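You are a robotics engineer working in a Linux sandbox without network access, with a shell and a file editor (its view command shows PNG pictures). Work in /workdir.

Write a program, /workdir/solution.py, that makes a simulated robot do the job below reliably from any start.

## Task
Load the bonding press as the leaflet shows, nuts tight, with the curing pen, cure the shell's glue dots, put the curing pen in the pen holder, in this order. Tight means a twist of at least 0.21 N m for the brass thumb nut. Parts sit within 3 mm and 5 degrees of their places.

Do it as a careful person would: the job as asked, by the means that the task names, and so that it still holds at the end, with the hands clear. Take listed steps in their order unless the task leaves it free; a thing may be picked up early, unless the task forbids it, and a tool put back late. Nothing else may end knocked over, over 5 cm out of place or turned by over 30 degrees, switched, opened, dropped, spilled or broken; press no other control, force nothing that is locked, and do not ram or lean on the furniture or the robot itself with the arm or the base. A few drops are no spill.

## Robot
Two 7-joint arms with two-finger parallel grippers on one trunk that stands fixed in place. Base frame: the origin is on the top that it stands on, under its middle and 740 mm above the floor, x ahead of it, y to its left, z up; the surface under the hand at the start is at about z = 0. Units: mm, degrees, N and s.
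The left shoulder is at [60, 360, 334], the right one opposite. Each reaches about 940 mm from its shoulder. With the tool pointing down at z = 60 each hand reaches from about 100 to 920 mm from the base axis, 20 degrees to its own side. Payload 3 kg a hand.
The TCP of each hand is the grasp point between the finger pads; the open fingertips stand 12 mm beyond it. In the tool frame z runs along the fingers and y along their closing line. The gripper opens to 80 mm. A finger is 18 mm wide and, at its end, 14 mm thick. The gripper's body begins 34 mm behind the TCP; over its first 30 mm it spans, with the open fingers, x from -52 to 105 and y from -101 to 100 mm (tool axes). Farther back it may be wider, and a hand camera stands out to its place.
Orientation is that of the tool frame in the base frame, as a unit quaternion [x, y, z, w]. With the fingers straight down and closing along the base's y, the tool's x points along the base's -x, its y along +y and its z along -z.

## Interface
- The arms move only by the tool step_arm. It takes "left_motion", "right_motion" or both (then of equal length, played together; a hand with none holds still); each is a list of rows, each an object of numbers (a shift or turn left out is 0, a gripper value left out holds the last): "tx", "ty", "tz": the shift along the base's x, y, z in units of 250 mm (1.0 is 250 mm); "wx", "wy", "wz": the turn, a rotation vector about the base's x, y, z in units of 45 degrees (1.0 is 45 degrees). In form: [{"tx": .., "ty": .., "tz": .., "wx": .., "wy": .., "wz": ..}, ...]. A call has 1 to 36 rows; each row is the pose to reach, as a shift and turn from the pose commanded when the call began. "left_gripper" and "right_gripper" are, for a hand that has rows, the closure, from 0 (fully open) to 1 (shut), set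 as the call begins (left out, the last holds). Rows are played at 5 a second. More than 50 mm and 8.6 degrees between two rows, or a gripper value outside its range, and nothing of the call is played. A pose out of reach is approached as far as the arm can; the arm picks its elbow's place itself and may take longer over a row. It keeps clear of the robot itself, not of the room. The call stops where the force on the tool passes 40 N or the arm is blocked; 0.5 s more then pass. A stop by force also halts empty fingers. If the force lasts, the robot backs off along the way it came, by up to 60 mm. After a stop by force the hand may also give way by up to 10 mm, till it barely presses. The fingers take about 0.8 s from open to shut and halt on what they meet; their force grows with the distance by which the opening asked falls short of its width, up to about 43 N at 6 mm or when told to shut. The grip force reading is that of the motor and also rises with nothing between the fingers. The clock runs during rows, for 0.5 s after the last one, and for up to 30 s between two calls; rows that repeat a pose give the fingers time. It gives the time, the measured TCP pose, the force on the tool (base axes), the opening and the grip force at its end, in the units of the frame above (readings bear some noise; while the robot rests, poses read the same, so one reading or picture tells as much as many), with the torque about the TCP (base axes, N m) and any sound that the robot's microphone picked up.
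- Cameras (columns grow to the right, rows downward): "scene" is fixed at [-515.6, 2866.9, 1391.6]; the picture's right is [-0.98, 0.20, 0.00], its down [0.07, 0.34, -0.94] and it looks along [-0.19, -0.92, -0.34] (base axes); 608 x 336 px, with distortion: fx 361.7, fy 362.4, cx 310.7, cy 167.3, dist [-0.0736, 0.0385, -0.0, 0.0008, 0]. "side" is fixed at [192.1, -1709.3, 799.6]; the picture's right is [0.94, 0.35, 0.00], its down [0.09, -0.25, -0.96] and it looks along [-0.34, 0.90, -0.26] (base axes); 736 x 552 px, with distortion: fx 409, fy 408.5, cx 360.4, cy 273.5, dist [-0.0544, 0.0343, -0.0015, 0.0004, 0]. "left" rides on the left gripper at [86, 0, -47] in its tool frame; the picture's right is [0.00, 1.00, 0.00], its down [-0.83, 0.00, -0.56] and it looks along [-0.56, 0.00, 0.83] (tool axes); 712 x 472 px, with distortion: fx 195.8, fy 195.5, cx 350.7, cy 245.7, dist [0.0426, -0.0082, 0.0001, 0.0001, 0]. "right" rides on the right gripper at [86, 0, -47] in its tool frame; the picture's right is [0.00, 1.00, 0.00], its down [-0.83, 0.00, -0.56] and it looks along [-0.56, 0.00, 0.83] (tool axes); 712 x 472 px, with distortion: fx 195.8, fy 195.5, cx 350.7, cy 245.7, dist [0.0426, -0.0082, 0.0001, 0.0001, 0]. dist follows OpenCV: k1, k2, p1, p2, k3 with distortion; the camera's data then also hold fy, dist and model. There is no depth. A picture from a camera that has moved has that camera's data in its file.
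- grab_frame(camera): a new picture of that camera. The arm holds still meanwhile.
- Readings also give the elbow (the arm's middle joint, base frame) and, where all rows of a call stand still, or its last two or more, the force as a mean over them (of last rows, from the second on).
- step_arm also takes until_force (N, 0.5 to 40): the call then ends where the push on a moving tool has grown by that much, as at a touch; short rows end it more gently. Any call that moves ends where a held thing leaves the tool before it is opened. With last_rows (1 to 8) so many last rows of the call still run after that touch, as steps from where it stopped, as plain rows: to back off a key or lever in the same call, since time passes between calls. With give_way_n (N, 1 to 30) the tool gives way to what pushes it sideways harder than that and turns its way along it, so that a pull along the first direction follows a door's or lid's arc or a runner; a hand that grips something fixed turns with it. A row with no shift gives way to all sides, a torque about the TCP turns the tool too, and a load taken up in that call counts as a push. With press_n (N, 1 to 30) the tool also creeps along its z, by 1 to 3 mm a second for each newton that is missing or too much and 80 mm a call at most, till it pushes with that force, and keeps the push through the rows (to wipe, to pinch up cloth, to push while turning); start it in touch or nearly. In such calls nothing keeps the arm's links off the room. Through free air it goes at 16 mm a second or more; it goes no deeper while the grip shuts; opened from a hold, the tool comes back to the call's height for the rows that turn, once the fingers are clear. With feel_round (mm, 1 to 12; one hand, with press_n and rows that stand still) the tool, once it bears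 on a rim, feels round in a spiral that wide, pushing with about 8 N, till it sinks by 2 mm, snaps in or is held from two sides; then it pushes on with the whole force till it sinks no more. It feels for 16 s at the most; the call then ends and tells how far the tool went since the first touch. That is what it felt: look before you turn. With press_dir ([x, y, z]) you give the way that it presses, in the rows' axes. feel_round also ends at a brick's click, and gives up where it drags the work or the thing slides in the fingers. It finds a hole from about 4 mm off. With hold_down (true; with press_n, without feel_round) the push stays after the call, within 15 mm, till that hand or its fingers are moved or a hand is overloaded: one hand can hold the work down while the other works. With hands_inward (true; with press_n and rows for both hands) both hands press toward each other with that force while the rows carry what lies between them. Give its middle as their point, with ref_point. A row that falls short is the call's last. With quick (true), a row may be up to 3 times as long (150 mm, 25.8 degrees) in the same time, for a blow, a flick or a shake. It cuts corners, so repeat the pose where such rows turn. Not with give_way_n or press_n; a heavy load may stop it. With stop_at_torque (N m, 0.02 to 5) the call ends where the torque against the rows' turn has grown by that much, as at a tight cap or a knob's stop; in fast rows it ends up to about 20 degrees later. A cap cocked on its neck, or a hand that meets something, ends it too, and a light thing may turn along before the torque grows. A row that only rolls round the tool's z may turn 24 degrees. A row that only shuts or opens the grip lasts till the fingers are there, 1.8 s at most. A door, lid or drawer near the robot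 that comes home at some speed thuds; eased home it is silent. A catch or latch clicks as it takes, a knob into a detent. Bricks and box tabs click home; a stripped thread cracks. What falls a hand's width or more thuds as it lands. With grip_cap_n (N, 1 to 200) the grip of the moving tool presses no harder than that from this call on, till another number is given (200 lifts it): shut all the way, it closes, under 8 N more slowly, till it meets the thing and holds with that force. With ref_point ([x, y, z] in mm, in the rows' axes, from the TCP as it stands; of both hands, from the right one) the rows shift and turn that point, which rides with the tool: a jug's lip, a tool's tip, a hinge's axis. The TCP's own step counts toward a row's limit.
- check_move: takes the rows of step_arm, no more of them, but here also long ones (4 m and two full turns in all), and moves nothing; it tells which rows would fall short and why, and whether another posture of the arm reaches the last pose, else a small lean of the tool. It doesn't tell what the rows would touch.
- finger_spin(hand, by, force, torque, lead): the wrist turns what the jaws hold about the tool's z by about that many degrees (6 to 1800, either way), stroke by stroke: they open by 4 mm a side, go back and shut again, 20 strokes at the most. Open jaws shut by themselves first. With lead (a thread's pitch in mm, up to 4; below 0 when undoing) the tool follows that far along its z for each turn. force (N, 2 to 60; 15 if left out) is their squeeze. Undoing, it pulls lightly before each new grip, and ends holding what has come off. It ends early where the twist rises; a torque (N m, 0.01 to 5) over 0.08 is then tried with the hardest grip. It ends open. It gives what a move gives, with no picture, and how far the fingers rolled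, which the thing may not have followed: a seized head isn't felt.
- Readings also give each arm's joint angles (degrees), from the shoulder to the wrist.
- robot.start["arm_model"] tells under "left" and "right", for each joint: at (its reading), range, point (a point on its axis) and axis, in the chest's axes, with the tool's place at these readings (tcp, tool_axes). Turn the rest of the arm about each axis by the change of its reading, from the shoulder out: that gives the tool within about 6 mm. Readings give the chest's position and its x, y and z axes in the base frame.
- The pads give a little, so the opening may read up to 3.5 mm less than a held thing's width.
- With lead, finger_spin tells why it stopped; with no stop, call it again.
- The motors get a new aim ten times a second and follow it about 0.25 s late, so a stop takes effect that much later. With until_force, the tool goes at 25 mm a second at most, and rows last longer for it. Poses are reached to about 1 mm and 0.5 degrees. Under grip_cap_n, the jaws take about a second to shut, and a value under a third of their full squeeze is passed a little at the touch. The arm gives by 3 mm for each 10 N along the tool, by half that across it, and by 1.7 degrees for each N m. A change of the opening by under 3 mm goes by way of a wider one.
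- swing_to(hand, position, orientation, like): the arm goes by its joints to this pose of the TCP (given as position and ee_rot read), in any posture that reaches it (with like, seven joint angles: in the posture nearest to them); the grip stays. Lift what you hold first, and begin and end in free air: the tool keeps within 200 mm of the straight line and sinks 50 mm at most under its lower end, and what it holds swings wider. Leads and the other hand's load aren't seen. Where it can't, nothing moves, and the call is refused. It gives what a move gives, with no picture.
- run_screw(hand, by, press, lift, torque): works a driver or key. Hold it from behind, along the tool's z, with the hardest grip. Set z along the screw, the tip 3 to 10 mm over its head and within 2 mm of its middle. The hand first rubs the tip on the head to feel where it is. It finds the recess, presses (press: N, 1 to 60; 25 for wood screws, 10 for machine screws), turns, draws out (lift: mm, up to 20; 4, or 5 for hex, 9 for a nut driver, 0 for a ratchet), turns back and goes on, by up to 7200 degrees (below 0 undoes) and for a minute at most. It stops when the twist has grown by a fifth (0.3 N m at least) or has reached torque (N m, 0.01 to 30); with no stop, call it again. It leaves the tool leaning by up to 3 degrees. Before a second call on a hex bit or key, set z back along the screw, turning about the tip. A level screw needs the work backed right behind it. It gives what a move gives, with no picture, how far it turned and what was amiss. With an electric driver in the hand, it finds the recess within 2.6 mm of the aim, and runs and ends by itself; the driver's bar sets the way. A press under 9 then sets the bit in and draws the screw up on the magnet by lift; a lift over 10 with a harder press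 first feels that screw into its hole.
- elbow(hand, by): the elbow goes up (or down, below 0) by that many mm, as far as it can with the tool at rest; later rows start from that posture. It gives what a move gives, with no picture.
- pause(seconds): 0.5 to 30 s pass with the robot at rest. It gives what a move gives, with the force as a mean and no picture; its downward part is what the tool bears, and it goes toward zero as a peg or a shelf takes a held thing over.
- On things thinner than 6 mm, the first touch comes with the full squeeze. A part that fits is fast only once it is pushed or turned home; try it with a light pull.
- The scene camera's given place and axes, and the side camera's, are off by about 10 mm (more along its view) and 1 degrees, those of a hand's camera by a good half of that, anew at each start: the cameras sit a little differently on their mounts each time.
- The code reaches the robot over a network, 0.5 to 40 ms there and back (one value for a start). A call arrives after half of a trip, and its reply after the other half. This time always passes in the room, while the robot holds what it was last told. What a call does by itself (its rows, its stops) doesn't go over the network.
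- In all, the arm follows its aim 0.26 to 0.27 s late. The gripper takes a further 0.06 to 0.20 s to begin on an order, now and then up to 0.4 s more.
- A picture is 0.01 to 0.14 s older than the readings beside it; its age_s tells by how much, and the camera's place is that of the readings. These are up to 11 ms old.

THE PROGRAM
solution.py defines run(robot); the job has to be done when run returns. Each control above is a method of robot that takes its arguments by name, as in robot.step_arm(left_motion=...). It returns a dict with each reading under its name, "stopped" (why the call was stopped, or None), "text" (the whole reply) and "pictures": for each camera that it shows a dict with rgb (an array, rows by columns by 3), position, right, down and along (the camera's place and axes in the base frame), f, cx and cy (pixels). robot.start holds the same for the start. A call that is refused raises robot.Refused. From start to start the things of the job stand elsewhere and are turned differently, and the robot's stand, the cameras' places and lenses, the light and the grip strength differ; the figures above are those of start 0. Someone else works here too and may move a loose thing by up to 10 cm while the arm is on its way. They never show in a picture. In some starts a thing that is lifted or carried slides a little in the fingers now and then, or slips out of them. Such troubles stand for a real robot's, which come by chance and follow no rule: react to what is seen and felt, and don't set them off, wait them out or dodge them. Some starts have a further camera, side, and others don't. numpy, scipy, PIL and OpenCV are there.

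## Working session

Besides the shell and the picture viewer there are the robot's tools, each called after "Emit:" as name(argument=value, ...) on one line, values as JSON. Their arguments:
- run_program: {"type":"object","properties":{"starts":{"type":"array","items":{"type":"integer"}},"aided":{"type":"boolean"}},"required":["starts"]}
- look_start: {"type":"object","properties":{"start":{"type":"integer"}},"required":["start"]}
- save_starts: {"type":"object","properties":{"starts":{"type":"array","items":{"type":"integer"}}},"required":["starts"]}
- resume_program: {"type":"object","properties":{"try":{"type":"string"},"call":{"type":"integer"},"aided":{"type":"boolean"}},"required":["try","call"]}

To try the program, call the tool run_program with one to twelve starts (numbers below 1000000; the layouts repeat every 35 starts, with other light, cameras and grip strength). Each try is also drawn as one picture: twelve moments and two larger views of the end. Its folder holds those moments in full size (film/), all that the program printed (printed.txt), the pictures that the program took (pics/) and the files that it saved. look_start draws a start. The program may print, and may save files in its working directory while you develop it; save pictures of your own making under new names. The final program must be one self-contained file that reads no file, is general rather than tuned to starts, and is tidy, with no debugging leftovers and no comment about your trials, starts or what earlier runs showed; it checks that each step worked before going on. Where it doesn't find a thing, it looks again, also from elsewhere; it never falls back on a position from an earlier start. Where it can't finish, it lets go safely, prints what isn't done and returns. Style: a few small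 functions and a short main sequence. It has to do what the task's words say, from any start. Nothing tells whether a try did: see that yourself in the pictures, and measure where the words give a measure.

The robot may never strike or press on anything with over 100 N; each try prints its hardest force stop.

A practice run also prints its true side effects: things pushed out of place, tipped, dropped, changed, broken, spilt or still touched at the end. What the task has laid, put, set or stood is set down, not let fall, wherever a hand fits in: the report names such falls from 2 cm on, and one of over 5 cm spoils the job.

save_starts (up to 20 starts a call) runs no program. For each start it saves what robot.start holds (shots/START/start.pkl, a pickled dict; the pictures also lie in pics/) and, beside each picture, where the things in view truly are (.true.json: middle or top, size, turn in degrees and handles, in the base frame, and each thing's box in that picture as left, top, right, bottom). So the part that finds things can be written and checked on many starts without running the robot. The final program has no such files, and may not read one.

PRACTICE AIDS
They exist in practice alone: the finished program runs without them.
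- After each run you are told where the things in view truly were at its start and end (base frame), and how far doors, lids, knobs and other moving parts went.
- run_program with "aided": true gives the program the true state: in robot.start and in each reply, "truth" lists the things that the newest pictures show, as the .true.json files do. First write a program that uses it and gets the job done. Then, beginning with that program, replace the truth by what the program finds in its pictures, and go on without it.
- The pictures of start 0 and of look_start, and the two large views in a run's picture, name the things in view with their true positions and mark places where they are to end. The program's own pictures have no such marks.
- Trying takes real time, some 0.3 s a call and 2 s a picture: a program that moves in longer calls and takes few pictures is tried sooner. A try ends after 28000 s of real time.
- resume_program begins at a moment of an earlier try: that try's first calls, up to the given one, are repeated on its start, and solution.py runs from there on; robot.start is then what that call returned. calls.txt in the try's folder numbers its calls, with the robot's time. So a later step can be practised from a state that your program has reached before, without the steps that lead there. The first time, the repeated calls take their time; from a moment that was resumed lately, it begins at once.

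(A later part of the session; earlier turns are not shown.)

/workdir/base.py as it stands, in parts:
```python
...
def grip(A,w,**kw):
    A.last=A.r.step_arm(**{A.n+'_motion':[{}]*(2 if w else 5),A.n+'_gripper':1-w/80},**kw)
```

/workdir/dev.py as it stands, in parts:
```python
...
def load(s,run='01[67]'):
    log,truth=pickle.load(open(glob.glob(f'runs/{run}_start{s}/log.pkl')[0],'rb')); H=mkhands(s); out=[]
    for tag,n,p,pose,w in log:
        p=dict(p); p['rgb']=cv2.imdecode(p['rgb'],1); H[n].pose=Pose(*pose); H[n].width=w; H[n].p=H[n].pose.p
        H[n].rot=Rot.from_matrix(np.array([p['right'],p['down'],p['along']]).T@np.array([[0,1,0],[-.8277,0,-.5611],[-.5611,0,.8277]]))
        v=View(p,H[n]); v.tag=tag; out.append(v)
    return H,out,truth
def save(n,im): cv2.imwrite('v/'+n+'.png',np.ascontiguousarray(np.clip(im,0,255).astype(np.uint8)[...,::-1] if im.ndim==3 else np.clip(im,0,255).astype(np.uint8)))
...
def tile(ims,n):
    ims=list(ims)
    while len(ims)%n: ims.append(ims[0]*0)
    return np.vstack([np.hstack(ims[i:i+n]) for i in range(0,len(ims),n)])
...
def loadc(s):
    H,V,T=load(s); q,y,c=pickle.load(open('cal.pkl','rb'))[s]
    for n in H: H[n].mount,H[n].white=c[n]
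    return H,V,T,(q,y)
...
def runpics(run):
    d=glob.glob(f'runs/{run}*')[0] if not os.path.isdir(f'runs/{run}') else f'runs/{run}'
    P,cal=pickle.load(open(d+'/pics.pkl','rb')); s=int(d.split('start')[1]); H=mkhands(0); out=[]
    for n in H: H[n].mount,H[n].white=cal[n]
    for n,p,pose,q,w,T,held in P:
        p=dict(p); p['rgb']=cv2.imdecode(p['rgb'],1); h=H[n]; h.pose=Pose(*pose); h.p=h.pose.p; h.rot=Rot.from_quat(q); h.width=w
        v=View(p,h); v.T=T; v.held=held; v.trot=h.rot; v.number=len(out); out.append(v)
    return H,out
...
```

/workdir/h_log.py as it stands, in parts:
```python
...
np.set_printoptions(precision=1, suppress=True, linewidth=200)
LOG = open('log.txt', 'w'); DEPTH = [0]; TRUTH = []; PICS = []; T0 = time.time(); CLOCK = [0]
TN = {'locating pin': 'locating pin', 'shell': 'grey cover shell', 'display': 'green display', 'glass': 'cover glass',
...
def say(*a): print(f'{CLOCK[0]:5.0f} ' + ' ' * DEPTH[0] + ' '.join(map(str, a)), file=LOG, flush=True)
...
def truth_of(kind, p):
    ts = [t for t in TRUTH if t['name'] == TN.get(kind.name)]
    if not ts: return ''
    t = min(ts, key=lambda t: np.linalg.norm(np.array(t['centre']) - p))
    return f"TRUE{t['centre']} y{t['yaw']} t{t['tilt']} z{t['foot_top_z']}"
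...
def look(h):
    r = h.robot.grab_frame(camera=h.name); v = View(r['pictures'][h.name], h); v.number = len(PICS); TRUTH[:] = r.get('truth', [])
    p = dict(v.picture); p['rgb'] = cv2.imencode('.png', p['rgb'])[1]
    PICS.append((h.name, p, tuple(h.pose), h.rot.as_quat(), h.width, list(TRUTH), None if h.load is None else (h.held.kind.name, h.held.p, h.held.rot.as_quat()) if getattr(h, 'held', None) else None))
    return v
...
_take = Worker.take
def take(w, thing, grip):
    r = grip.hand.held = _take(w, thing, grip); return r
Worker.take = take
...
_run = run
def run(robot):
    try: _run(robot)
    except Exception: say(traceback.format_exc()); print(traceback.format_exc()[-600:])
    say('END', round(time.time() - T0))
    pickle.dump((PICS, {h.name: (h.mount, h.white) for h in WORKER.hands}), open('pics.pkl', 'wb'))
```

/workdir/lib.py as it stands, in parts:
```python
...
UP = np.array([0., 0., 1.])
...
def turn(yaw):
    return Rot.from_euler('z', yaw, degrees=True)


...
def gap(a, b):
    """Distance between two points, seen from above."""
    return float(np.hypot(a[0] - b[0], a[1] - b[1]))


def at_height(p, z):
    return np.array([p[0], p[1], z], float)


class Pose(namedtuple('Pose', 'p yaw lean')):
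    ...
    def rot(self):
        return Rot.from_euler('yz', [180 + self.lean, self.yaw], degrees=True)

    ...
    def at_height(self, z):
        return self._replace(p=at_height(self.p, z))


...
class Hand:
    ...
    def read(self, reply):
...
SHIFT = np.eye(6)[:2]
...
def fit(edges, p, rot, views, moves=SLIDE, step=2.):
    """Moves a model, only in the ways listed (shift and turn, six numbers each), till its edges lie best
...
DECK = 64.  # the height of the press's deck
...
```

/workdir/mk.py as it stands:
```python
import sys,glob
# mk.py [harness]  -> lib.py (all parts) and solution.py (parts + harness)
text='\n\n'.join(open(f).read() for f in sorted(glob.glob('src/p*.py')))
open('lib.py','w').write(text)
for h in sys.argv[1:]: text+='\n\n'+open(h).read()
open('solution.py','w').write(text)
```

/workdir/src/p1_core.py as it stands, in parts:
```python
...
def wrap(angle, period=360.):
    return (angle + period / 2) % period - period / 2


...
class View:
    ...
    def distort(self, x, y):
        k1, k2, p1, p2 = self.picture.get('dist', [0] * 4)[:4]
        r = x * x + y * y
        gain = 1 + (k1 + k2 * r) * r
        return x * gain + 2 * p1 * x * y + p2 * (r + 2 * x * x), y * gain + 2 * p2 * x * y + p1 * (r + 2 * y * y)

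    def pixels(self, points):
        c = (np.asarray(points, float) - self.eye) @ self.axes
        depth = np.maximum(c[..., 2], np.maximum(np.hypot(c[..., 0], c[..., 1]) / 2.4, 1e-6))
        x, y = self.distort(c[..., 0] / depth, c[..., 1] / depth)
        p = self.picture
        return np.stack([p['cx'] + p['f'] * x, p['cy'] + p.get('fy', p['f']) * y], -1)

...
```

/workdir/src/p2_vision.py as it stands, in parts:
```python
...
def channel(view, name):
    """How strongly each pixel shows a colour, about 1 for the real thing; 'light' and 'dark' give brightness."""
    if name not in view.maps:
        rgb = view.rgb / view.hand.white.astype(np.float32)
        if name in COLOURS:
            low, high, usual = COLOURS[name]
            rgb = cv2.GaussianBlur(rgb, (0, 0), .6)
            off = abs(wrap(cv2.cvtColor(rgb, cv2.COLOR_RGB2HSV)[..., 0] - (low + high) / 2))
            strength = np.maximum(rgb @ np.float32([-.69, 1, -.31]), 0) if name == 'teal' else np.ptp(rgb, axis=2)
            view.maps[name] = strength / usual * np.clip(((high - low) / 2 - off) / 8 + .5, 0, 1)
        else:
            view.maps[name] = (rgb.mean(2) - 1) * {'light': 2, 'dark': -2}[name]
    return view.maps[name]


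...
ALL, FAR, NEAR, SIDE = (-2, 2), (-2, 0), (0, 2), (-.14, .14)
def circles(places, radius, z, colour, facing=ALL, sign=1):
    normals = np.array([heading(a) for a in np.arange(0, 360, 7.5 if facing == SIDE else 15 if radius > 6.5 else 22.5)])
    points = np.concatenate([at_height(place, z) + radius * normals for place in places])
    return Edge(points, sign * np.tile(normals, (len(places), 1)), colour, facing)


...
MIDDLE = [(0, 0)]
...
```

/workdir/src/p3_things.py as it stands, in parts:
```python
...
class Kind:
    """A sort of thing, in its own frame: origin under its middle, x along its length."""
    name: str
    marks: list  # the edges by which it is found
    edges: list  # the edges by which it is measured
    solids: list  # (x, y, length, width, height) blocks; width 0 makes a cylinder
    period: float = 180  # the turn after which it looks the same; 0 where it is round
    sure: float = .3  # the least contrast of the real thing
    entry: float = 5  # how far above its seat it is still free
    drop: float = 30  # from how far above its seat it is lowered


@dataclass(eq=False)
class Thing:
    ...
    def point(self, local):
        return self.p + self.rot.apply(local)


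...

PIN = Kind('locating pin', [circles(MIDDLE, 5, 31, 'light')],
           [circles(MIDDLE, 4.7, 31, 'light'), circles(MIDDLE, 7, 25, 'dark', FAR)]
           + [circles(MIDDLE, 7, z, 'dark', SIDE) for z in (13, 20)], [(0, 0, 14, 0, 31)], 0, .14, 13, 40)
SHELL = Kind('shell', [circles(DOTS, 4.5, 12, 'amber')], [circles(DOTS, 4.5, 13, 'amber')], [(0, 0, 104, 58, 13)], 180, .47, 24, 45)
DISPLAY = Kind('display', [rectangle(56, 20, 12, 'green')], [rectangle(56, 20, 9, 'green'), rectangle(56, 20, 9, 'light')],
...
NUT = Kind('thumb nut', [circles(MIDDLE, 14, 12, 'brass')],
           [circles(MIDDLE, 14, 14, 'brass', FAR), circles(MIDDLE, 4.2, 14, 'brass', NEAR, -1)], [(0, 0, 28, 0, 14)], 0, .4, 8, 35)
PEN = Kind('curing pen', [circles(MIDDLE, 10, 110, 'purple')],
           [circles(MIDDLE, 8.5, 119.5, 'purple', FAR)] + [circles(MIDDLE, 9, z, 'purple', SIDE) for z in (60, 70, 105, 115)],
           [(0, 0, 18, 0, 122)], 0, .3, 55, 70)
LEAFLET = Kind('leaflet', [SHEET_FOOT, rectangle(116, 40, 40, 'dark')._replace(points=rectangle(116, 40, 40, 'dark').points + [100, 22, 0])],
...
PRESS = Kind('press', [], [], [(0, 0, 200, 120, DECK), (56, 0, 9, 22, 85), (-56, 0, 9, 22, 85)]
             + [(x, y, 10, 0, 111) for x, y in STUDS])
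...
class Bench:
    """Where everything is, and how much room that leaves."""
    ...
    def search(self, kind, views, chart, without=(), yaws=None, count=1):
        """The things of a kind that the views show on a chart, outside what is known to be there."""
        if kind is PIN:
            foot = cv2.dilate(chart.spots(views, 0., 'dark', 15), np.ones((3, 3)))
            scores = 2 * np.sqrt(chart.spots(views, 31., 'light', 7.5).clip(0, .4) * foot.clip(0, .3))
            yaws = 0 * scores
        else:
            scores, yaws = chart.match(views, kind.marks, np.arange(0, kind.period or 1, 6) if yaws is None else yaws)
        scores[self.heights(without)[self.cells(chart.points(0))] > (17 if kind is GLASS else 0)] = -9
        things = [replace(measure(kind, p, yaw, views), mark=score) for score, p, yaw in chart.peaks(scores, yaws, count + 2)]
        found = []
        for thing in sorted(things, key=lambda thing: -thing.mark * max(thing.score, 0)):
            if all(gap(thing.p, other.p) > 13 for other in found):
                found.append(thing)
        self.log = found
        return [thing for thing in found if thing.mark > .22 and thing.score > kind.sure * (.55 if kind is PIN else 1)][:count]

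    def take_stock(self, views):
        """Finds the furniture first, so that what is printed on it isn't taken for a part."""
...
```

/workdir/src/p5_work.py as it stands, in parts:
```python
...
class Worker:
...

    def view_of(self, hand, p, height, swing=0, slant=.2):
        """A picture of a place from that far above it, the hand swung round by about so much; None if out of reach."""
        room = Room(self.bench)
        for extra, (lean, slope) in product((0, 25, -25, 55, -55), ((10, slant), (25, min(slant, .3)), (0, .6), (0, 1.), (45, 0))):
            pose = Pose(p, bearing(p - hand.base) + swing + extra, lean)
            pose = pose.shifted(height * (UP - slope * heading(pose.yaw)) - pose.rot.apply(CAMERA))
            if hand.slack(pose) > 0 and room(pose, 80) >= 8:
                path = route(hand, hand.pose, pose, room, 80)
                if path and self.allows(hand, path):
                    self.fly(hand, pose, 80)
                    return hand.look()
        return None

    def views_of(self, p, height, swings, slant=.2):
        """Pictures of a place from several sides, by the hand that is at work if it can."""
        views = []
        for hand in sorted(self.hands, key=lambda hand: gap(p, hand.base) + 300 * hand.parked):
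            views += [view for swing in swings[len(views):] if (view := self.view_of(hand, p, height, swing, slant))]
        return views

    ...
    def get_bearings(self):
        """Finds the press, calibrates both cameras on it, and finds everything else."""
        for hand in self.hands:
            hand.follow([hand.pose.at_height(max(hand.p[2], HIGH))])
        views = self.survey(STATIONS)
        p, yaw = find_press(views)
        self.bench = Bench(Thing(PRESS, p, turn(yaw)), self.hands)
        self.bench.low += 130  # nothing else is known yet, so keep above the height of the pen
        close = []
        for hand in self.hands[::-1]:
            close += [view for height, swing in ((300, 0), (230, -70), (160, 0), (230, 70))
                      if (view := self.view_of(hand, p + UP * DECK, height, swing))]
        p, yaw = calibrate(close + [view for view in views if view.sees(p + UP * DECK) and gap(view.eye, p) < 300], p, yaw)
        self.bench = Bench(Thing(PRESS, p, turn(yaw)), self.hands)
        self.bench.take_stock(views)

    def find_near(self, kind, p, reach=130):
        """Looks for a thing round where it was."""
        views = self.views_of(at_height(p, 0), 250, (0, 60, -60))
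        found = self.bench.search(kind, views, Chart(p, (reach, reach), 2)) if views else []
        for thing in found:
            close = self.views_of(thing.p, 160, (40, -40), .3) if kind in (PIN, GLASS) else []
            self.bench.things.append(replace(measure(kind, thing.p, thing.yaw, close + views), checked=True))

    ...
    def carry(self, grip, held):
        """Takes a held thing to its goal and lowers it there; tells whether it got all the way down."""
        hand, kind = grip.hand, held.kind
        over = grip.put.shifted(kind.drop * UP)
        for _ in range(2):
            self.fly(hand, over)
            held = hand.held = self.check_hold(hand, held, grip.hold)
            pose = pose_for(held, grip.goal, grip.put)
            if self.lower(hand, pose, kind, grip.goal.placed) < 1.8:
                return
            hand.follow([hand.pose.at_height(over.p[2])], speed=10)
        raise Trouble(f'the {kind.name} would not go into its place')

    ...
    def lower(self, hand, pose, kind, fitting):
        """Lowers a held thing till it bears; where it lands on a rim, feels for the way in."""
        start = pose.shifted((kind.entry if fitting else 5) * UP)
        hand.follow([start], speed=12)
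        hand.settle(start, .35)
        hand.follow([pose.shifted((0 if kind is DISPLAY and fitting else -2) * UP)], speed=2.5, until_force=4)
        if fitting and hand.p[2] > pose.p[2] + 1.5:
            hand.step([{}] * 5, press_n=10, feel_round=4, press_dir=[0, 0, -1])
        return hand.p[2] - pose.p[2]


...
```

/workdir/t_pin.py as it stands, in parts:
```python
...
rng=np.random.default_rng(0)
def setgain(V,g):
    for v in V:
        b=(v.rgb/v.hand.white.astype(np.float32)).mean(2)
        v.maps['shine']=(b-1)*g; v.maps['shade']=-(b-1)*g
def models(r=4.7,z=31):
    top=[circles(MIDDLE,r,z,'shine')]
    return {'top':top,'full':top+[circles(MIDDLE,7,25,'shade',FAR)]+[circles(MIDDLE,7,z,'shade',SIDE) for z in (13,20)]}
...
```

```bash
cd /workdir && cat > t_pin2.py <<'E'
exec(open('t_pin.py').read().split("print(len(cases))")[0])
for g in (4,7):
  setgain([c[0] for c in cases],g)
  for r in (4.4,4.8,5.2):
    for z in (30,31):
        m=models(r,z)['top']; E=[];S=[]
        for v,c in cases:
            p,_,s=fit(m,at_height(c+rng.normal(0,1,3),0),turn(0),[v],SHIFT); d=at_height(v.eye-c,0); d/=np.linalg.norm(d)
            E.append([(p-c)@d,np.cross(d,at_height(p-c,0))[2]]); S.append(s)
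        E=np.array(E); print(g,r,z,np.median(E,0),np.percentile(abs(E-np.median(E,0)),[50,90,100],axis=0).T.ravel(),np.percentile(S,[0,5,50]))
E
python t_pin2.py
```

```text
4 4.4 30 [0.22 0.28] [0.36 0.85 1.46 0.32 0.67 1.2 ] [0.19 0.33 0.79]
4 4.4 31 [0.54 0.27] [0.4  0.98 1.8  0.27 0.67 1.2 ] [0.19 0.33 0.79]
4 4.8 30 [0.31 0.29] [0.4  0.76 1.21 0.34 0.71 1.08] [0.23 0.32 0.74]
4 4.8 31 [0.64 0.3 ] [0.4  0.91 4.86 0.34 0.72 1.65] [0.17 0.32 0.73]
4 5.2 30 [0.51 0.23] [0.36 0.79 5.36 0.35 0.74 1.24] [0.16 0.28 0.59]
4 5.2 31 [0.76 0.27] [0.37 0.96 5.4  0.33 0.75 1.16] [0.16 0.27 0.57]
7 4.4 30 [0.28 0.31] [0.4  0.82 1.94 0.3  0.71 1.31] [0.32 0.49 0.95]
7 4.4 31 [0.55 0.33] [0.37 1.09 5.01 0.3  0.72 2.14] [0.28 0.44 0.95]
7 4.8 30 [0.33 0.27] [0.38 0.76 6.21 0.35 0.79 1.16] [0.28 0.51 0.92]
7 4.8 31 [0.65 0.29] [0.42 1.04 6.14 0.39 0.82 1.15] [0.29 0.46 0.92]
7 5.2 30 [0.49 0.3 ] [0.41 0.78 5.34 0.32 0.77 1.13] [0.28 0.41 0.8 ]
7 5.2 31 [0.76 0.3 ] [0.43 0.92 5.45 0.34 0.76 1.07] [0.28 0.41 0.79]
```

```bash
cd /workdir && python - <<'E'
import re
s=open('src/p2_vision.py').read()
s=s.replace("""(rgb.mean(2) - 1) * {'light': 2, 'dark': -2}[name]""","""(rgb.mean(2) - 1) * {'light': 2, 'dark': -2, 'shine': 6}[name]""")
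s=s.replace("""'light' and 'dark' give brightness.""","""the other names give brightness.""")
open('src/p2_vision.py','w').write(s)
s=open('src/p3_things.py').read()
s=s.replace("""PIN = Kind('locating pin', [circles(MIDDLE, 5, 31, 'light')],
           [circles(MIDDLE, 4.7, 31, 'light'), circles(MIDDLE, 7, 25, 'dark', FAR)]
           + [circles(MIDDLE, 7, z, 'dark', SIDE) for z in (13, 20)], [(0, 0, 14, 0, 31)], 0, .14, 13, 40)""",
"""PIN = Kind('locating pin', [], [circles(MIDDLE, 4.4, 29.7, 'shine')], [(0, 0, 14, 0, 31)], 0, .3, 13, 40)""")
open('src/p3_things.py','w').write(s)
E
python mk.py h_log.py; cat > t_sv.py <<'E'
from dev import *
import cProfile,pstats
def one(s):
    H,V,T,(q,y)=loadc(s); V=[v for v in V if v.tag in ('survey',) or v.tag.startswith('s') and v.tag!='shell' and 'shell' not in v.tag]
    b=Bench(Thing(PRESS,q,turn(y)),list(H.values())); b.take_stock(V)
    b.things=[t for t in b.things if t.kind is not PIN]
    b.search(PIN,V,b.top,count=6)
    tp=[t['centre'] for t in T if t['name']=='locating pin']
    print(s,len(V),' '.join(f"{'T' if min(gap(t.p,c) for c in tp)<4 else 'f'}{t.mark:.2f}/{t.score:.2f}" for t in b.log))
H,V,T,_=loadc(0); print(Counter(v.tag for v in V))
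cProfile.run('one(0)','/tmp/prof'); pstats.Stats('/tmp/prof').sort_stats('cumtime').print_stats(16)
E
python t_sv.py | cut -c1-150
```

```text
Counter({'survey': 14, 'cal': 8, 'locating pin': 4, 'cover glass': 2, 'brass thumb nut': 2, 'grey cover shell': 1, 'green display': 1, 'black pressure
0 14 T0.69/0.96 T0.69/0.95 T0.69/0.86 T0.42/0.64 f0.17/0.40 f0.12/0.21 f0.11/0.16 f0.10/0.17
Mon Dec 21 18:11:38 2026    /tmp/prof

         288135 function calls (287587 primitive calls) in 23.813 seconds

   Ordered by: cumulative time
   List reduced from 271 to 16 due to restriction <16>

   ncalls  tottime  percall  cumtime  percall filename:lineno(function)
        1    0.000    0.000   23.813   23.813 {built-in method builtins.exec}
        1    0.011    0.011   23.813   23.813 <string>:1(<module>)
        1    0.009    0.009   23.802   23.802 /workdir/t_sv.py:3(one)
        1    0.001    0.001   22.436   22.436 /workdir/lib.py:605(take_stock)
       10    0.031    0.003   21.729    2.173 /workdir/lib.py:588(search)
        8    0.016    0.002   13.382    1.673 /workdir/lib.py:392(match)
       15    0.163    0.011   11.071    0.738 /workdir/lib.py:360(draw)
       39    0.001    0.000    6.268    0.161 /workdir/lib.py:548(measure)
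     3483    3.548    0.001    6.252    0.002 /workdir/lib.py:204(pixels)
       48    0.242    0.005    6.189    0.129 /workdir/lib.py:326(fit)
     1454    1.396    0.001    5.724    0.004 /workdir/lib.py:315(contrast)
     2721    0.666    0.000    4.803    0.002 /workdir/lib.py:251(channel)
      197    4.361    0.022    4.361    0.022 {filter2D}
     2511    0.022    0.000    3.910    0.002 /workdir/lib.py:237(sample)
     5189    3.829    0.001    3.829    0.001 {method 'reduce' of 'numpy.ufunc' objects}
```

```bash
cd /workdir && python - <<'E'
s=open('src/p2_vision.py').read()
s=s.replace("""            off = abs(wrap(cv2.cvtColor(rgb, cv2.COLOR_RGB2HSV)[..., 0] - (low + high) / 2))
            strength = np.maximum(rgb @ np.float32([-.69, 1, -.31]), 0) if name == 'teal' else np.ptp(rgb, axis=2)
""","""            hue, saturation, value = cv2.split(cv2.cvtColor(rgb, cv2.COLOR_RGB2HSV))
            off = abs(wrap(hue - (low + high) / 2))
            strength = np.maximum(rgb @ np.float32([-.69, 1, -.31]), 0) if name == 'teal' else saturation * value
""")
s=s.replace("(rgb.mean(2) - 1) *","(rgb @ np.float32([1, 1, 1]) / 3 - 1) *")
open('src/p2_vision.py','w').write(s)
s=open('src/p1_core.py').read()
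s=s.replace("""        c = (np.asarray(points, float) - self.eye) @ self.axes
        depth = np.maximum(c[..., 2], np.maximum(np.hypot(c[..., 0], c[..., 1]) / 2.4, 1e-6))
        x, y = self.distort(c[..., 0] / depth, c[..., 1] / depth)
""","""        x, y, z = np.moveaxis(np.float32(points - self.eye) @ np.float32(self.axes), -1, 0)
        depth = np.maximum(z, np.sqrt(x * x + y * y) / 2.4 + 1e-6)
        x, y = self.distort(x / depth, y / depth)
""")
open('src/p1_core.py','w').write(s)
E
grep -n "least_squares" src/*.py; python - <<'E'
import pickle
P,c=pickle.load(open('/workdir/runs/019_start2/pics.pkl','rb')); print({k:(type(v),v) for k,v in P[0][1].items() if k!='rgb'})
E
```

```text
src/p1_core.py:13:from scipy.optimize import least_squares
src/p2_vision.py:215:            x = least_squares(misses, x, loss='cauchy', f_scale=scale).x
{'position': (<class 'numpy.ndarray'>, array([245.6, 547.4, 388.6])), 'right': (<class 'numpy.ndarray'>, array([-0.7075,  0.7067,  0.0023])), 'down': (<class 'numpy.ndarray'>, array([0.6857, 0.6856, 0.2447])), 'along': (<class 'numpy.ndarray'>, array([ 0.1714,  0.1747, -0.9696])), 'f': (<class 'float'>, 195.8), 'cx': (<class 'float'>, 350.7), 'cy': (<class 'float'>, 245.7), 'fy': (<class 'float'>, 195.5), 'dist': (<class 'numpy.ndarray'>, array([ 0.0426, -0.0082,  0.0001,  0.0001,  0.    ])), 'model': (<class 'str'>, 'radial'), 'age_s': (<class 'float'>, 0.025)}
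```

```bash
cd /workdir && python - <<'E'
s=open('src/p1_core.py').read()
s=s.replace("np.moveaxis(np.float32(points - self.eye) @ np.float32(self.axes), -1, 0)","np.tensordot(self.axes, points - self.eye, (0, -1))")
open('src/p1_core.py','w').write(s)
s=open('t_sv.py').read().split("H,V,T,_=loadc(0)")[0]+"\nfor s in STARTS: t=time.time(); one(s)\nprint(time.time()-t)\n"
open('t_sv.py','w').write(s)
E
python mk.py h_log.py; python t_sv.py
```

```text
0 14 T0.69/0.96 T0.69/0.95 T0.69/0.86 T0.42/0.64 f0.17/0.40 f0.12/0.21 f0.11/0.16 f0.10/0.17
1 14 T0.69/0.98 T0.69/0.93 T0.67/0.75 T0.50/0.89 f0.11/0.37 f0.10/0.28 f0.10/0.27 f0.11/0.22
2 14 T0.69/0.97 T0.69/0.94 T0.69/0.88 T0.26/0.37 f0.12/0.28 f0.11/0.23 f0.11/0.22 f0.11/0.08
3 14 T0.66/0.98 T0.69/0.90 T0.69/0.89 T0.26/0.49 f0.18/0.49 f0.18/0.47 f0.20/0.40 f0.18/0.23
4 14 T0.69/0.99 T0.69/0.98 T0.69/0.95 T0.69/0.93 f0.11/0.46 f0.12/0.21 f0.11/0.21 f0.11/0.12
5 14 T0.69/0.99 T0.69/0.97 T0.69/0.92 T0.37/0.88 f0.15/0.26 f0.11/0.35 f0.12/0.22 f0.11/0.14
6 14 T0.69/0.98 T0.69/0.94 T0.69/0.91 T0.53/0.79 f0.11/0.21 f0.09/0.23 f0.10/0.15 f0.10/0.15
7 14 T0.69/0.97 T0.69/0.97 T0.69/0.89 T0.30/0.73 f0.15/0.29 f0.14/0.26 f0.14/0.21 f0.15/0.17
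8 14 T0.69/0.99 T0.69/0.99 T0.69/0.82 T0.51/0.66 f0.30/0.36 f0.20/0.36 f0.17/0.17 f0.13/0.19
9 14 T0.69/0.99 T0.69/0.98 T0.69/0.94 T0.49/0.71 f0.14/0.24 f0.15/0.22 f0.17/0.18 f0.14/0.14
10 14 T0.69/0.99 T0.69/0.95 T0.69/0.92 T0.66/0.89 f0.15/0.27 f0.15/0.24 f0.11/0.21 f0.11/0.16
11 14 T0.69/0.98 T0.69/0.94 T0.59/0.83 T0.37/0.67 f0.17/0.31 f0.15/0.20 f0.16/0.16 f0.15/0.03
13 14 T0.66/0.89 T0.55/0.77 T0.42/0.91 T0.27/0.36 f0.12/0.21 f0.10/0.17 f0.12/0.11 f0.09/0.14
33 14 T0.69/0.97 T0.67/0.99 T0.69/0.89 T0.69/0.85 f0.10/0.39 f0.11/0.34 f0.14/0.17 f0.12/0.19
22.594679832458496
```

```bash
cd /workdir && python - <<'E'
s=open('src/p3_things.py').read()
s=s.replace("""    drop: float = 30  # from how far above its seat it is lowered
""","""    drop: float = 30  # from how far above its seat it is lowered
    play: float = 2  # stopping higher than this, it has not gone in
""")
s=s.replace("0, .3, 13, 40)","0, .3, 13, 40, 5)").replace("180, .47, 24, 45)","180, .47, 24, 45, 4)").replace("0, .4, 8, 35)","0, .4, 8, 35, 3)").replace("0, .3, 55, 70)","0, .3, 55, 70, 5)")
s=s.replace("thing.score > kind.sure * (.55 if kind is PIN else 1)","thing.score > kind.sure")
open('src/p3_things.py','w').write(s)
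s=open('src/p5_work.py').read()
s=s.replace("def view_of(self, hand, p, height, swing=0, slant=.2):","def view_of(self, hand, p, height, swing=0, slant=-.2):")
s=s.replace("((10, slant), (25, min(slant, .3)), (0, .6), (0, 1.), (45, 0))","((25 if slant < 0 else 10, slant), (45, -.2), (10, .2), (0, .6), (0, 1.))")
s=s.replace("def views_of(self, p, height, swings, slant=.2):","def views_of(self, p, height, swings, slant=-.2):")
s=s.replace("""[view for height, swing in ((300, 0), (230, -70), (160, 0), (230, 70))
                      if (view := self.view_of(hand, p + UP * DECK, height, swing))]""","""[view for stance in ((300, 0, -.2), (230, -70, .3), (160, 0, .2), (230, 70, .3))
                      if (view := self.view_of(hand, p + UP * DECK, *stance))]""")
s=s.replace("160, (40, -40), .3)","160, (40, -40))")
s=s.replace("grip.goal.placed) < 1.8:","grip.goal.placed) < kind.play:").replace("hand.p[2] > pose.p[2] + 1.5:","hand.p[2] > pose.p[2] + kind.play:")
open('src/p5_work.py','w').write(s)
s=open('h_log.py').read()
s=s.replace("""    r = grip.hand.held = _take(w, thing, grip); return r""","""    r = h = grip.hand.held = _take(w, thing, grip); h = grip.hand
    if AIDED[0]: h.look(); say('lifted', f'#{len(PICS)-1} centre {h.p + h.rot.apply(r.point([0,0,max(s[4] for s in r.kind.solids)/2]))}', truth_of(r.kind, h.p))
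    return r""")
s=s.replace("CLOCK = [0]","CLOCK = [0]; AIDED = [0]")
s=s.replace("""    try: _run(robot)
""","""    AIDED[0] = 'truth' in robot.start
    import cProfile, pstats
    prof = cProfile.Profile()
    try: prof.runcall(_run, robot)
""").replace("""    say('END',""","""    pstats.Stats(prof, stream=open('prof.txt', 'w')).sort_stats('cumtime').print_stats(45)
    say('END',""")
open('h_log.py','w').write(s)
E
python mk.py h_log.py
```

```text
(no output)
```

Emit:
run_program(starts=[2], aided=true)

```text
start 2: the program ran to its end; ended at 751 s after 488 calls; force stops 0; side effects: bp nut is still touched; picture: runs/020_start2/film.png
truly, at the start (base frame, mm): locating pin middle [346.0, 423.0, 16.0], turned -41.0 degrees; locating pin middle [458.0, -27.0, 16.0], turned -25.0 degrees; locating pin middle [448.0, -94.0, 16.0], turned 165.0 degrees; grey cover shell middle [419.0, 109.0, 7.0], turned -164.0 degrees; green display middle [372.0, 306.0, 5.0], turned 90.0 degrees; cover glass middle [443.0, 226.0, 16.0], turned -94.0 degrees; black pressure plate middle [458.0, -380.0, 23.0], turned -86.0 degrees; brass thumb nut middle [475.0, -183.0, 7.0], turned -135.0 degrees; brass thumb nut middle [334.0, -330.0, 7.0], turned -105.0 degrees; curing pen middle [390.0, -420.0, 67.0], turned -90.0 degrees; pen holder top [390.0, -420.0, 6.0], turned -90.0 degrees; leaflet middle [619.0, -6.0, 133.0], turned -87.0 degrees
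truly, at the end (base frame, mm): locating pin middle [311.0, -86.0, 70.0], turned -11.0 degrees; locating pin middle [238.0, -14.0, 70.0], turned -131.0 degrees; locating pin middle [311.0, -14.0, 70.0], turned -119.0 degrees; grey cover shell middle [274.0, -50.0, 71.0], turned -90.0 degrees; green display middle [274.0, -50.0, 72.0], turned 90.0 degrees; cover glass middle [274.0, -50.0, 79.0], turned -90.0 degrees; black pressure plate middle [275.0, -50.0, 103.0], turned -90.0 degrees; brass thumb nut middle [275.0, 28.0, 107.0], turned 54.0 degrees; brass thumb nut middle [272.0, 726.0, 362.0], turned 45.0 degrees; curing pen middle [390.0, -420.0, 67.0], turned -90.0 degrees; pen holder top [390.0, -420.0, 6.0], turned -90.0 degrees
trying again: the thumb nut would not go into its place
not done: holding
```

```bash
cd /workdir; grep -v "^ *[0-9]* *search" runs/020_start2/log.txt | sed -n '/load_part <pin \[311.4 -85/,$p' | cut -c1-200 | grep -v "choose\|park" | sed 's/ s0.00 m0.00//g; s/stopped in row//; s/the force on the tool changed.*/touch/'; cut -c1-130 runs/020_start2/prof.txt | sed -n 1,40p | awk '{print $1,$2,$4,$6}'
```

```text
  184 load_part <pin [311.4 -85.7  54. ] y90.1 t0.0>
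  184   -> [l w30 (346.6,422.5,24.0 y-30 l10)->(311.4,-85.7,78.0 y0 l10)] 
  184  take <pin [346.6 422.5   0. ] y0.0 t0.0 s0.85 m0.69> [l w30 (346.6,422.5,24.0 y-30 l10)->(311.4,-85.7,78.0 y0 l10)]
  190   recheck <pin [346.6 422.5   0. ] y0.0 t0.0 s0.85 m0.69> [#30]
  190    ->  <pin [346.  422.9   0. ] y0.0 t0.0 s0.85 m0.69>TRUE[346.0, 423.0, 16.0] y-41.0 t0 z[0.0, 31.0]
  201   lifted #31 centre [346.7 421.3  44.5] TRUE[347.0, 421.0, 45.0] y-41.0 t0 z[29.0, 60.0]
  201   -> <pin [-3.9 -0.  23.8] y149.6 t170.2> width 13.2
  206  check_hold left <pin [-3.9 -0.  23.8] y149.6 t170.2>
  206   -> <pin [-3.9 -0.  23.8] y149.6 t170.2> #32 w13.2 centre [312.1 -83.  109.8] TRUE[312.0, -83.0, 110.0] y-11.0 t0 z[94.0, 125.0]
  206  lower left (311.6,-85.7,78.1 y0 l10) locating pin True
  213   STOP l (310.9,-86.1,78.3 y0 l10) F [0.1, 0.0, 0.3]  6 (left hand): touch
  213   -> 0.20 (310.9,-86.1,78.3 y0 l10) F[0.1, 0.0, 0.3]
  216  ->  #33 TRUE[311.0, -86.0, 70.0] y-11.0 t0 z[54.0, 85.0]
  216 load_part <pin [238.4 -85.8  54. ] y90.1 t0.0>
  216  survey [[60 300 25] [30 400 10] [5 500 5] [-20 270 30] [-30 470 5] [-60 400 15]]
  264   -> [#34 #35 #36 #37 #38 #39] 
  264   -> [<pin [129.5 211.    0. ] y0.0 t0.0 s0.68 m0.48>] 
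  284   -> [l w30 (129.5,211.0,24.0 y-75 l40)->(380.0,-204.9,24.0 y-120 l40)] 
  284  take <pin [129.5 211.    0. ] y0.0 t0.0 s0.68 m0.48> [l w30 (129.5,211.0,24.0 y-75 l40)->(380.0,-204.9,24.0 y-120 l40)]
  291   recheck <pin [129.5 211.    0. ] y0.0 t0.0 s0.68 m0.48> [#48]
  291    ->  <pin [129.3 211.3   0. ] y0.0 t0.0 s0.68 m0.48>TRUE[130.0, 212.0, 16.0] y-15.0 t0 z[0.0, 31.0]
  304   lifted #49 centre [132.3 204.   42.3] TRUE[132.0, 204.0, 42.0] y-15.0 t0 z[27.0, 58.0]
  304   -> <pin [-15.7   0.   18.1] y101.5 t139.9> width 13.2
  308  check_hold left <pin [-15.7   0.   18.1] y101.5 t139.9>
  308   -> <pin [-15.7   0.   18.1] y101.5 t139.9> #50 w13.1 centre [ 379.3 -206.1   54.1] TRUE[380.0, -206.0, 50.0] y-63.0 t0 z[35.0, 66.0]
  308  lower left (380.2,-204.6,24.0 y-120 l40) locating pin False
  314   STOP l (380.2,-204.4,28.0 y-120 l40) F [-0.4, 0.1, 0.3]  2 (left hand): touch
  314   -> 4.00 (380.2,-204.4,28.0 y-120 l40) F[-0.4, 0.1, 0.3]
  318   -> [l w30 (380.0,-204.9,24.0 y-105 l10)->(238.4,-85.8,78.0 y-180 l10)] 
  318  take <pin [ 380.  -204.9    0. ] y0.0 t0.0> [l w30 (380.0,-204.9,24.0 y-105 l10)->(238.4,-85.8,78.0 y-180 l10)]
  323   recheck <pin [ 380.  -204.9    0. ] y0.0 t0.0> [#51]
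  323    ->  <pin [ 379.8 -204.6    0. ] y0.0 t0.0>TRUE[380.0, -205.0, 16.0] y-63.0 t0 z[0.0, 31.0]
  332   lifted #52 centre [ 378.6 -206.3   45.1] TRUE[379.0, -206.0, 45.0] y-64.0 t0 z[30.0, 61.0]
  332   -> <pin [-4.3 -0.  23.3] y75.5 t170.0> width 13.4
  337  check_hold left <pin [-4.3 -0.  23.3] y75.5 t170.0>
  337   -> <pin [-4.3 -0.  23.3] y75.5 t170.0> #53 w13.5 centre [238.  -87.2 111.6] TRUE[238.0, -87.0, 112.0] y-144.0 t0 z[96.0, 127.0]
  337  lower left (238.5,-85.8,77.7 y-180 l10) locating pin True
  344   STOP l (239.0,-85.4,77.8 y180 l10) F [0.4, 0.7, -0.1]  7 (left hand): touch
  344   -> 0.10 (239.0,-85.4,77.8 y180 l10) F[0.4, 0.7, -0.1]
  347  ->  #54 TRUE[239.0, -86.0, 70.0] y-144.0 t0 z[54.0, 85.0]
  347 load_part <shell [274.8 -49.7  64. ] y90.1 t0.0>
  347   -> [l w76 (419.1,109.3,16.0 y-164 l10)->(274.8,-49.7,80.0 y-90 l10)] 
  347  take <shell [419.1 109.3   0. ] y16.1 t0.0 s0.60 m0.64> [l w76 (419.1,109.3,16.0 y-164 l10)->(274.8,-49.7,80.0 y-90 l10)]
  351   recheck <shell [419.1 109.3   0. ] y16.1 t0.0 s0.60 m0.64> [#55]
  351    ->  <shell [419.6 109.3   0. ] y16.0 t0.0 s0.60 m0.64>TRUE[419.0, 109.0, 7.0] y-164.0 t0 z[0.0, 13.0]
  365   lifted #56 centre [419.9 110.7  35. ] TRUE[419.0, 110.0, 35.0] y-164.0 t0 z[28.0, 42.0]
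  365   -> <shell [-2.5  0.  16.1] y0.0 t170.2> width 57.4
  369  check_hold left <shell [-2.5  0.  16.1] y0.0 t170.2>
  369   -> <shell [-2.5  0.  16.1] y0.0 t170.2> #57 w57.4 centre [276.2 -49.  116. ] TRUE[276.0, -50.0, 116.0] y-90.0 t0 z[110.0, 123.0]
  369  lower left (274.8,-50.0,80.3 y-90 l10) shell True
  375   STOP l (274.1,-51.6,99.8 y-90 l10) F [0.3, 0.3, 0.2]  4 (left hand): touch
  378   STOP l (274.1,-49.9,80.2 y-90 l10) F [0.4, -0.2, -0.4]  5 (left hand): it sank and bears again, or is held from two sides; the comm 
  378   -> -0.10 (274.1,-49.9,80.2 y-90 l10) F[0.4, -0.2, -0.4]
  382  ->  #58 TRUE[274.0, -50.0, 71.0] y-90.0 t0 z[64.0, 77.0]
  382 load_part <display [274.8 -49.7  67. ] y90.1 t0.0> 7.00
  382   -> [l w44 (371.6,306.1,16.0 y-90 l0)->(274.8,-49.7,90.0 y-90 l0)] 
  382  take <display [371.6 306.1   0. ] y90.5 t0.0 s0.49 m0.70> [l w44 (371.6,306.1,16.0 y-90 l0)->(274.8,-49.7,90.0 y-90 l0)]
  386   recheck <display [371.6 306.1   0. ] y90.5 t0.0 s0.49 m0.70> [#59]
  386    ->  <display [371.6 306.1   0. ] y90.2 t0.0 s0.49 m0.70>TRUE[372.0, 306.0, 5.0] y90.0 t0 z[0.0, 9.0]
  400   lifted #60 centre [371.7 306.9  33.8] TRUE[372.0, 307.0, 34.0] y91.0 t1 z[29.0, 39.0]
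  400   -> <display [ 0.4 -0.  16.9] y0.0 t179.6> width 25.0
  404  check_hold left <display [ 0.4 -0.  16.9] y0.0 t179.6>
  404   -> <display [ 0.4 -0.  16.9] y0.0 t179.6> #61 w25.0 centre [273.9 -50.5 108.7] TRUE[274.0, -50.0, 109.0] y90.0 t1 z[104.0, 114.0]
  404  lower left (274.8,-50.0,90.9 y-90 l-0) display True
  410   -> 0.00 (274.5,-50.5,90.9 y-90 l-1) F[-0.5, 0.1, -0.7]
  414  ->  #62 TRUE[274.0, -50.0, 72.0] y90.0 t0 z[67.0, 76.0]
  414 load_part <glass [274.8 -49.7  77. ] y90.1 t0.0>
  414  slide <glass [443.  225.9  13.5] y86.1 t2.0 s0.44 m0.54>
  418   recheck <glass [443.  225.9  13.5] y86.1 t2.0 s0.44 m0.54> [#63]
  418    ->  <glass [443.1 226.3  13.5] y86.5 t2.0 s0.44 m0.54>TRUE[443.0, 226.0, 16.0] y-94.0 t0 z[14.0, 18.0]
  424   STOP l (433.1,224.6,30.2 y-4 l0) F [0.4, -0.6, 1.0]  10 (left hand): touch
  431   find_near glass [387.1 226.3  13.5]
  441     -> [<glass [374.3 226.3   1.5] y89.4 t2.2 s0.37 m0.53>] 
  453   -> [l w76 (374.9,226.3,13.9 y-91 l0)->(274.8,-49.7,89.8 y-90 l0)] 
  453  take <glass [374.5 226.4   1.1] y89.4 t2.2 s0.38 m0.00> [l w76 (374.9,226.3,13.9 y-91 l0)->(274.8,-49.7,89.8 y-90 l0)]
  457   recheck <glass [374.5 226.4   1.1] y89.4 t2.2 s0.38 m0.00> [#69]
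  457    ->  <glass [374.  227.5   1.1] y89.1 t2.2 s0.38 m0.00>TRUE[374.0, 227.0, 2.0] y-91.0 t0 z[0.0, 4.0]
  471   lifted #70 centre [373.4 227.   32.3] TRUE[374.0, 226.0, 31.0] y-91.0 t1 z[29.0, 34.0]
  471   -> <glass [-0.7 -0.  13.3] y0.0 t179.4> width 57.2
  474  check_hold left <glass [-0.7 -0.  13.3] y0.0 t179.4>
  474   -> <glass [-0.7 -0.  13.3] y0.0 t179.4> #71 w57.2 centre [276.1 -52.3 115.8] TRUE[276.0, -53.0, 115.0] y-90.0 t0 z[113.0, 117.0]
  474  lower left (274.8,-49.0,90.3 y-90 l-0) glass True
  481   STOP l (274.4,-48.5,91.1 y-90 l-0) F [-0.5, 0.1, 1.8]  5 (left hand): touch
  481   -> 0.82 (274.4,-48.5,91.1 y-90 l-0) F[-0.5, 0.1, 1.8]
  485  ->  #72 TRUE[274.0, -50.0, 79.0] y-90.0 t0 z[77.0, 81.0]
  485 load_part <plate [274.8 -49.7  81. ] y90.1 t0.0>
  492   -> [r w52 (457.6,-379.6,38.0 y-10 l0)->(274.8,-49.7,119.0 y-15 l0)] 
  492  take <plate [ 457.6 -379.6    0. ] y94.5 t0.0 s0.40 m0.60> [r w52 (457.6,-379.6,38.0 y-10 l0)->(274.8,-49.7,119.0 y-15 l0)]
  497   recheck <plate [ 457.6 -379.6    0. ] y94.5 t0.0 s0.40 m0.60> [#73]
  497    ->  <plate [ 458.1 -379.4    0. ] y94.4 t0.0 s0.40 m0.60>TRUE[458.0, -380.0, 23.0] y-86.0 t0 z[0.0, 45.0]
  511   lifted #74 centre [ 457.1 -379.5   52.4] TRUE[457.0, -379.0, 52.0] y-85.0 t0 z[30.0, 75.0]
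  511   -> <plate [ 0.3  0.  37.8] y75.0 t179.7> width 31.8
  515  check_hold right <plate [ 0.3  0.  37.8] y75.0 t179.7>
  515   -> <plate [ 0.3  0.  37.8] y75.0 t179.7> #75 w31.8 centre [272.9 -48.3 154.3] TRUE[273.0, -48.0, 154.0] y-89.0 t1 z[130.0, 178.0]
  515  lower right (275.0,-49.8,118.8 y-15 l-0) pressure plate True
  523   STOP r (275.6,-50.2,126.2 y-15 l-0) F [0.5, -0.3, -4.3]  13 (right hand): touch
  526   STOP r (274.9,-50.2,119.2 y-16 l1) F [-0.1, 0.1, -1.9]  5 (right hand): it sank and bears again, or is held from two sides; the com 
  526   -> 0.40 (274.9,-50.2,119.2 y-16 l1) F[-0.1, 0.1, -1.9]
  530  ->  #76 TRUE[275.0, -50.0, 103.0] y-90.0 t0 z[81.0, 126.0]
  530 start_nut <nut [274.8  28.3 106. ] y90.1 t0.0>
  530   -> [r w46 (474.2,-183.4,16.0 y30 l0)->(274.8,28.3,122.0 y120 l0)] 
  530  take <nut [ 474.2 -183.4    0. ] y0.0 t0.0 s0.79 m0.76> [r w46 (474.2,-183.4,16.0 y30 l0)->(274.8,28.3,122.0 y120 l0)]
  534   recheck <nut [ 474.2 -183.4    0. ] y0.0 t0.0 s0.79 m0.76> [#77]
  534    ->  <nut [ 474.2 -183.6    0. ] y0.0 t0.0 s0.79 m0.76>TRUE[475.0, -183.0, 7.0] y-135.0 t0 z[0.0, 14.0]
  546   lifted #78 centre [ 473.6 -184.2   36.9] TRUE[474.0, -184.0, 37.0] y-135.0 t1 z[30.0, 44.0]
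  546   -> <nut [-0.   0.  15.9] y-150.0 t179.8> width 26.4
  550  check_hold right <nut [-0.   0.  15.9] y-150.0 t179.8>
  550   -> <nut [-0.   0.  15.9] y-150.0 t179.8> #79 w26.4 centre [275.   28.6 147.4] TRUE[275.0, 29.0, 148.0] y-45.0 t1 z[140.0, 155.0]
  550  lower right (274.8,28.3,121.9 y120 l0) thumb nut True
  556   STOP r (275.2,29.6,127.4 y120 l0) F [-0.5, -0.3, -1.2]  3 (right hand): touch
  563   STOP r (275.1,27.7,122.5 y120 l0) F [-1.1, -0.2, 1.0]  5 (right hand): it sank and bears again, or is held from two sides; the com 
  563   -> 0.60 (275.1,27.7,122.5 y120 l0) F[-1.1, -0.2, 1.0]
  563  spin right 900
  624   ->  (275.3,27.6,119.4 y119 l0) rolled 900.0 w41.9
  624  spin right 800
  677   ->  (274.7,27.9,117.7 y38 l0) rolled 800.0 w41.9
  680  -> [r w46 (474.2,-183.4,16.0 y30 l0)->(274.8,28.3,122.0 y120 l0)] 
  680 start_nut <nut [ 274.9 -127.7  106. ] y90.1 t0.0>
  686   -> [l w46 (333.5,-330.1,16.0 y-90 l0)->(274.9,-127.7,122.0 y-120 l0)] 
  686  take <nut [ 333.5 -330.1    0. ] y0.0 t0.0 s0.88 m0.81> [l w46 (333.5,-330.1,16.0 y-90 l0)->(274.9,-127.7,122.0 y-120 l0)]
  698   recheck <nut [ 333.5 -330.1    0. ] y0.0 t0.0 s0.88 m0.81> [#80]
  698    ->  <nut [ 333.6 -328.5    0. ] y0.0 t0.0 s0.88 m0.81>TRUE[334.0, -330.0, 7.0] y-105.0 t0 z[0.0, 14.0]
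  712   lifted #81 centre [ 333.2 -328.1   36.5] TRUE[333.0, -330.0, 37.0] y-105.0 t1 z[30.0, 44.0]
  712   -> <nut [ 0.1 -0.  16.2] y90.2 t179.5> width 26.6
  715  check_hold left <nut [ 0.1 -0.  16.2] y90.2 t179.5>
  715   -> <nut [ 0.1 -0.  16.2] y90.2 t179.5> #82 w26.6 centre [ 274.  -126.6  148.8] TRUE[273.0, -128.0, 145.0] y-135.0 t1 z[138.0, 153.0]
  715  lower left (274.8,-127.9,122.2 y-120 l0) thumb nut True
  721   STOP l (275.7,-126.9,126.2 y-120 l0) F [2.5, 1.0, 1.9]  2 (left hand): touch
  726   STOP l (275.8,-126.9,126.0 y-120 l-0) F [0.0, -0.1, 0.2]  5 (left hand): it sank and bears again, or is held from two sides; the comm 
  726   -> 3.80 (275.8,-126.9,126.0 y-120 l-0) F[0.0, -0.1, 0.2]
  729  check_hold left <nut [ 0.1 -0.  16.2] y90.2 t179.5>
  729   -> <nut [ 0.1 -0.  16.2] y90.2 t179.5> #83 w26.2 centre [ 275.4 -127.5  148. ] TRUE[274.0, -129.0, 142.0] y-135.0 t0 z[135.0, 149.0]
  729  lower left (274.8,-127.9,122.2 y-120 l0) thumb nut True
  735   STOP l (276.0,-126.2,126.9 y-120 l1) F [0.4, -0.7, -0.3]  3 (left hand): touch
  741   STOP l (275.9,-126.1,126.7 y-120 l1) F [1.1, 0.2, 0.0]  5 (left hand): it sank and bears again, or is held from two sides; the comm 
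  741   -> 4.50 (275.9,-126.1,126.7 y-120 l1) F[1.1, 0.2, 0.0]
  742  !! start_nut the thumb nut would not go into its place
  751 END 567
4283673 function (4082767 calls)
   
Ordered by: time 
List reduced 606 45
   
ncalls tottime cumtime filename:lineno(function)
1 0.000 566.791 solution.py:1163(run)
97/12 0.007 566.787 solution.py:1209(g)
3065 497.237 497.237 {built-in
10 0.000 473.114 solution.py:1089(retry)
10 0.001 385.205 solution.py:1037(fetch)
8 0.001 341.137 solution.py:1099(load_part)
316 0.013 282.947 solution.py:135(step)
284 0.065 243.852 solution.py:140(follow)
2 0.000 131.961 solution.py:1111(start_nut)
11 0.001 121.085 solution.py:987(carry)
11 0.002 114.794 solution.py:1232(take)
11 0.006 101.997 solution.py:946(take)
65 0.002 101.503 solution.py:833(fly)
84 0.016 100.324 solution.py:1219(look)
1 0.002 87.968 solution.py:873(get_bearings)
2 0.000 80.388 solution.py:1027(bring_out)
14 0.021 78.992 solution.py:926(choose)
12 0.001 73.825 solution.py:1051(lower)
86 0.006 67.821 solution.py:809(allows)
2 0.001 66.716 solution.py:862(survey)
35 0.002 66.639 solution.py:165(settle)
2 0.000 63.583 solution.py:1106(spin)
13 0.003 41.405 solution.py:842(view_of)
12 0.000 38.208 solution.py:897(loose)
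1 0.001 30.069 solution.py:1005(slide)
11 0.046 29.851 solution.py:590(search)
1 0.002 24.826 solution.py:607(take_stock)
8 0.000 22.111 solution.py:823(park)
1 0.000 20.204 solution.py:889(find_near)
10 0.001 16.865 solution.py:972(let_go)
151 0.001 16.414 solution.py:818(clear_way)
```

```bash
cd /workdir && python - <<E
from dev import *
H,V=runpics('020_start2')
save('a',tile([V[k].rgb[150:472,190:510] for k in (49,50,56,57,60,61,70,71,74,75,81,82)],4))
save('b',tile([V[k].rgb[40:400,130:580] for k in (54,58,62,72,76,79)],3))
E
```

```text
(no output)
```

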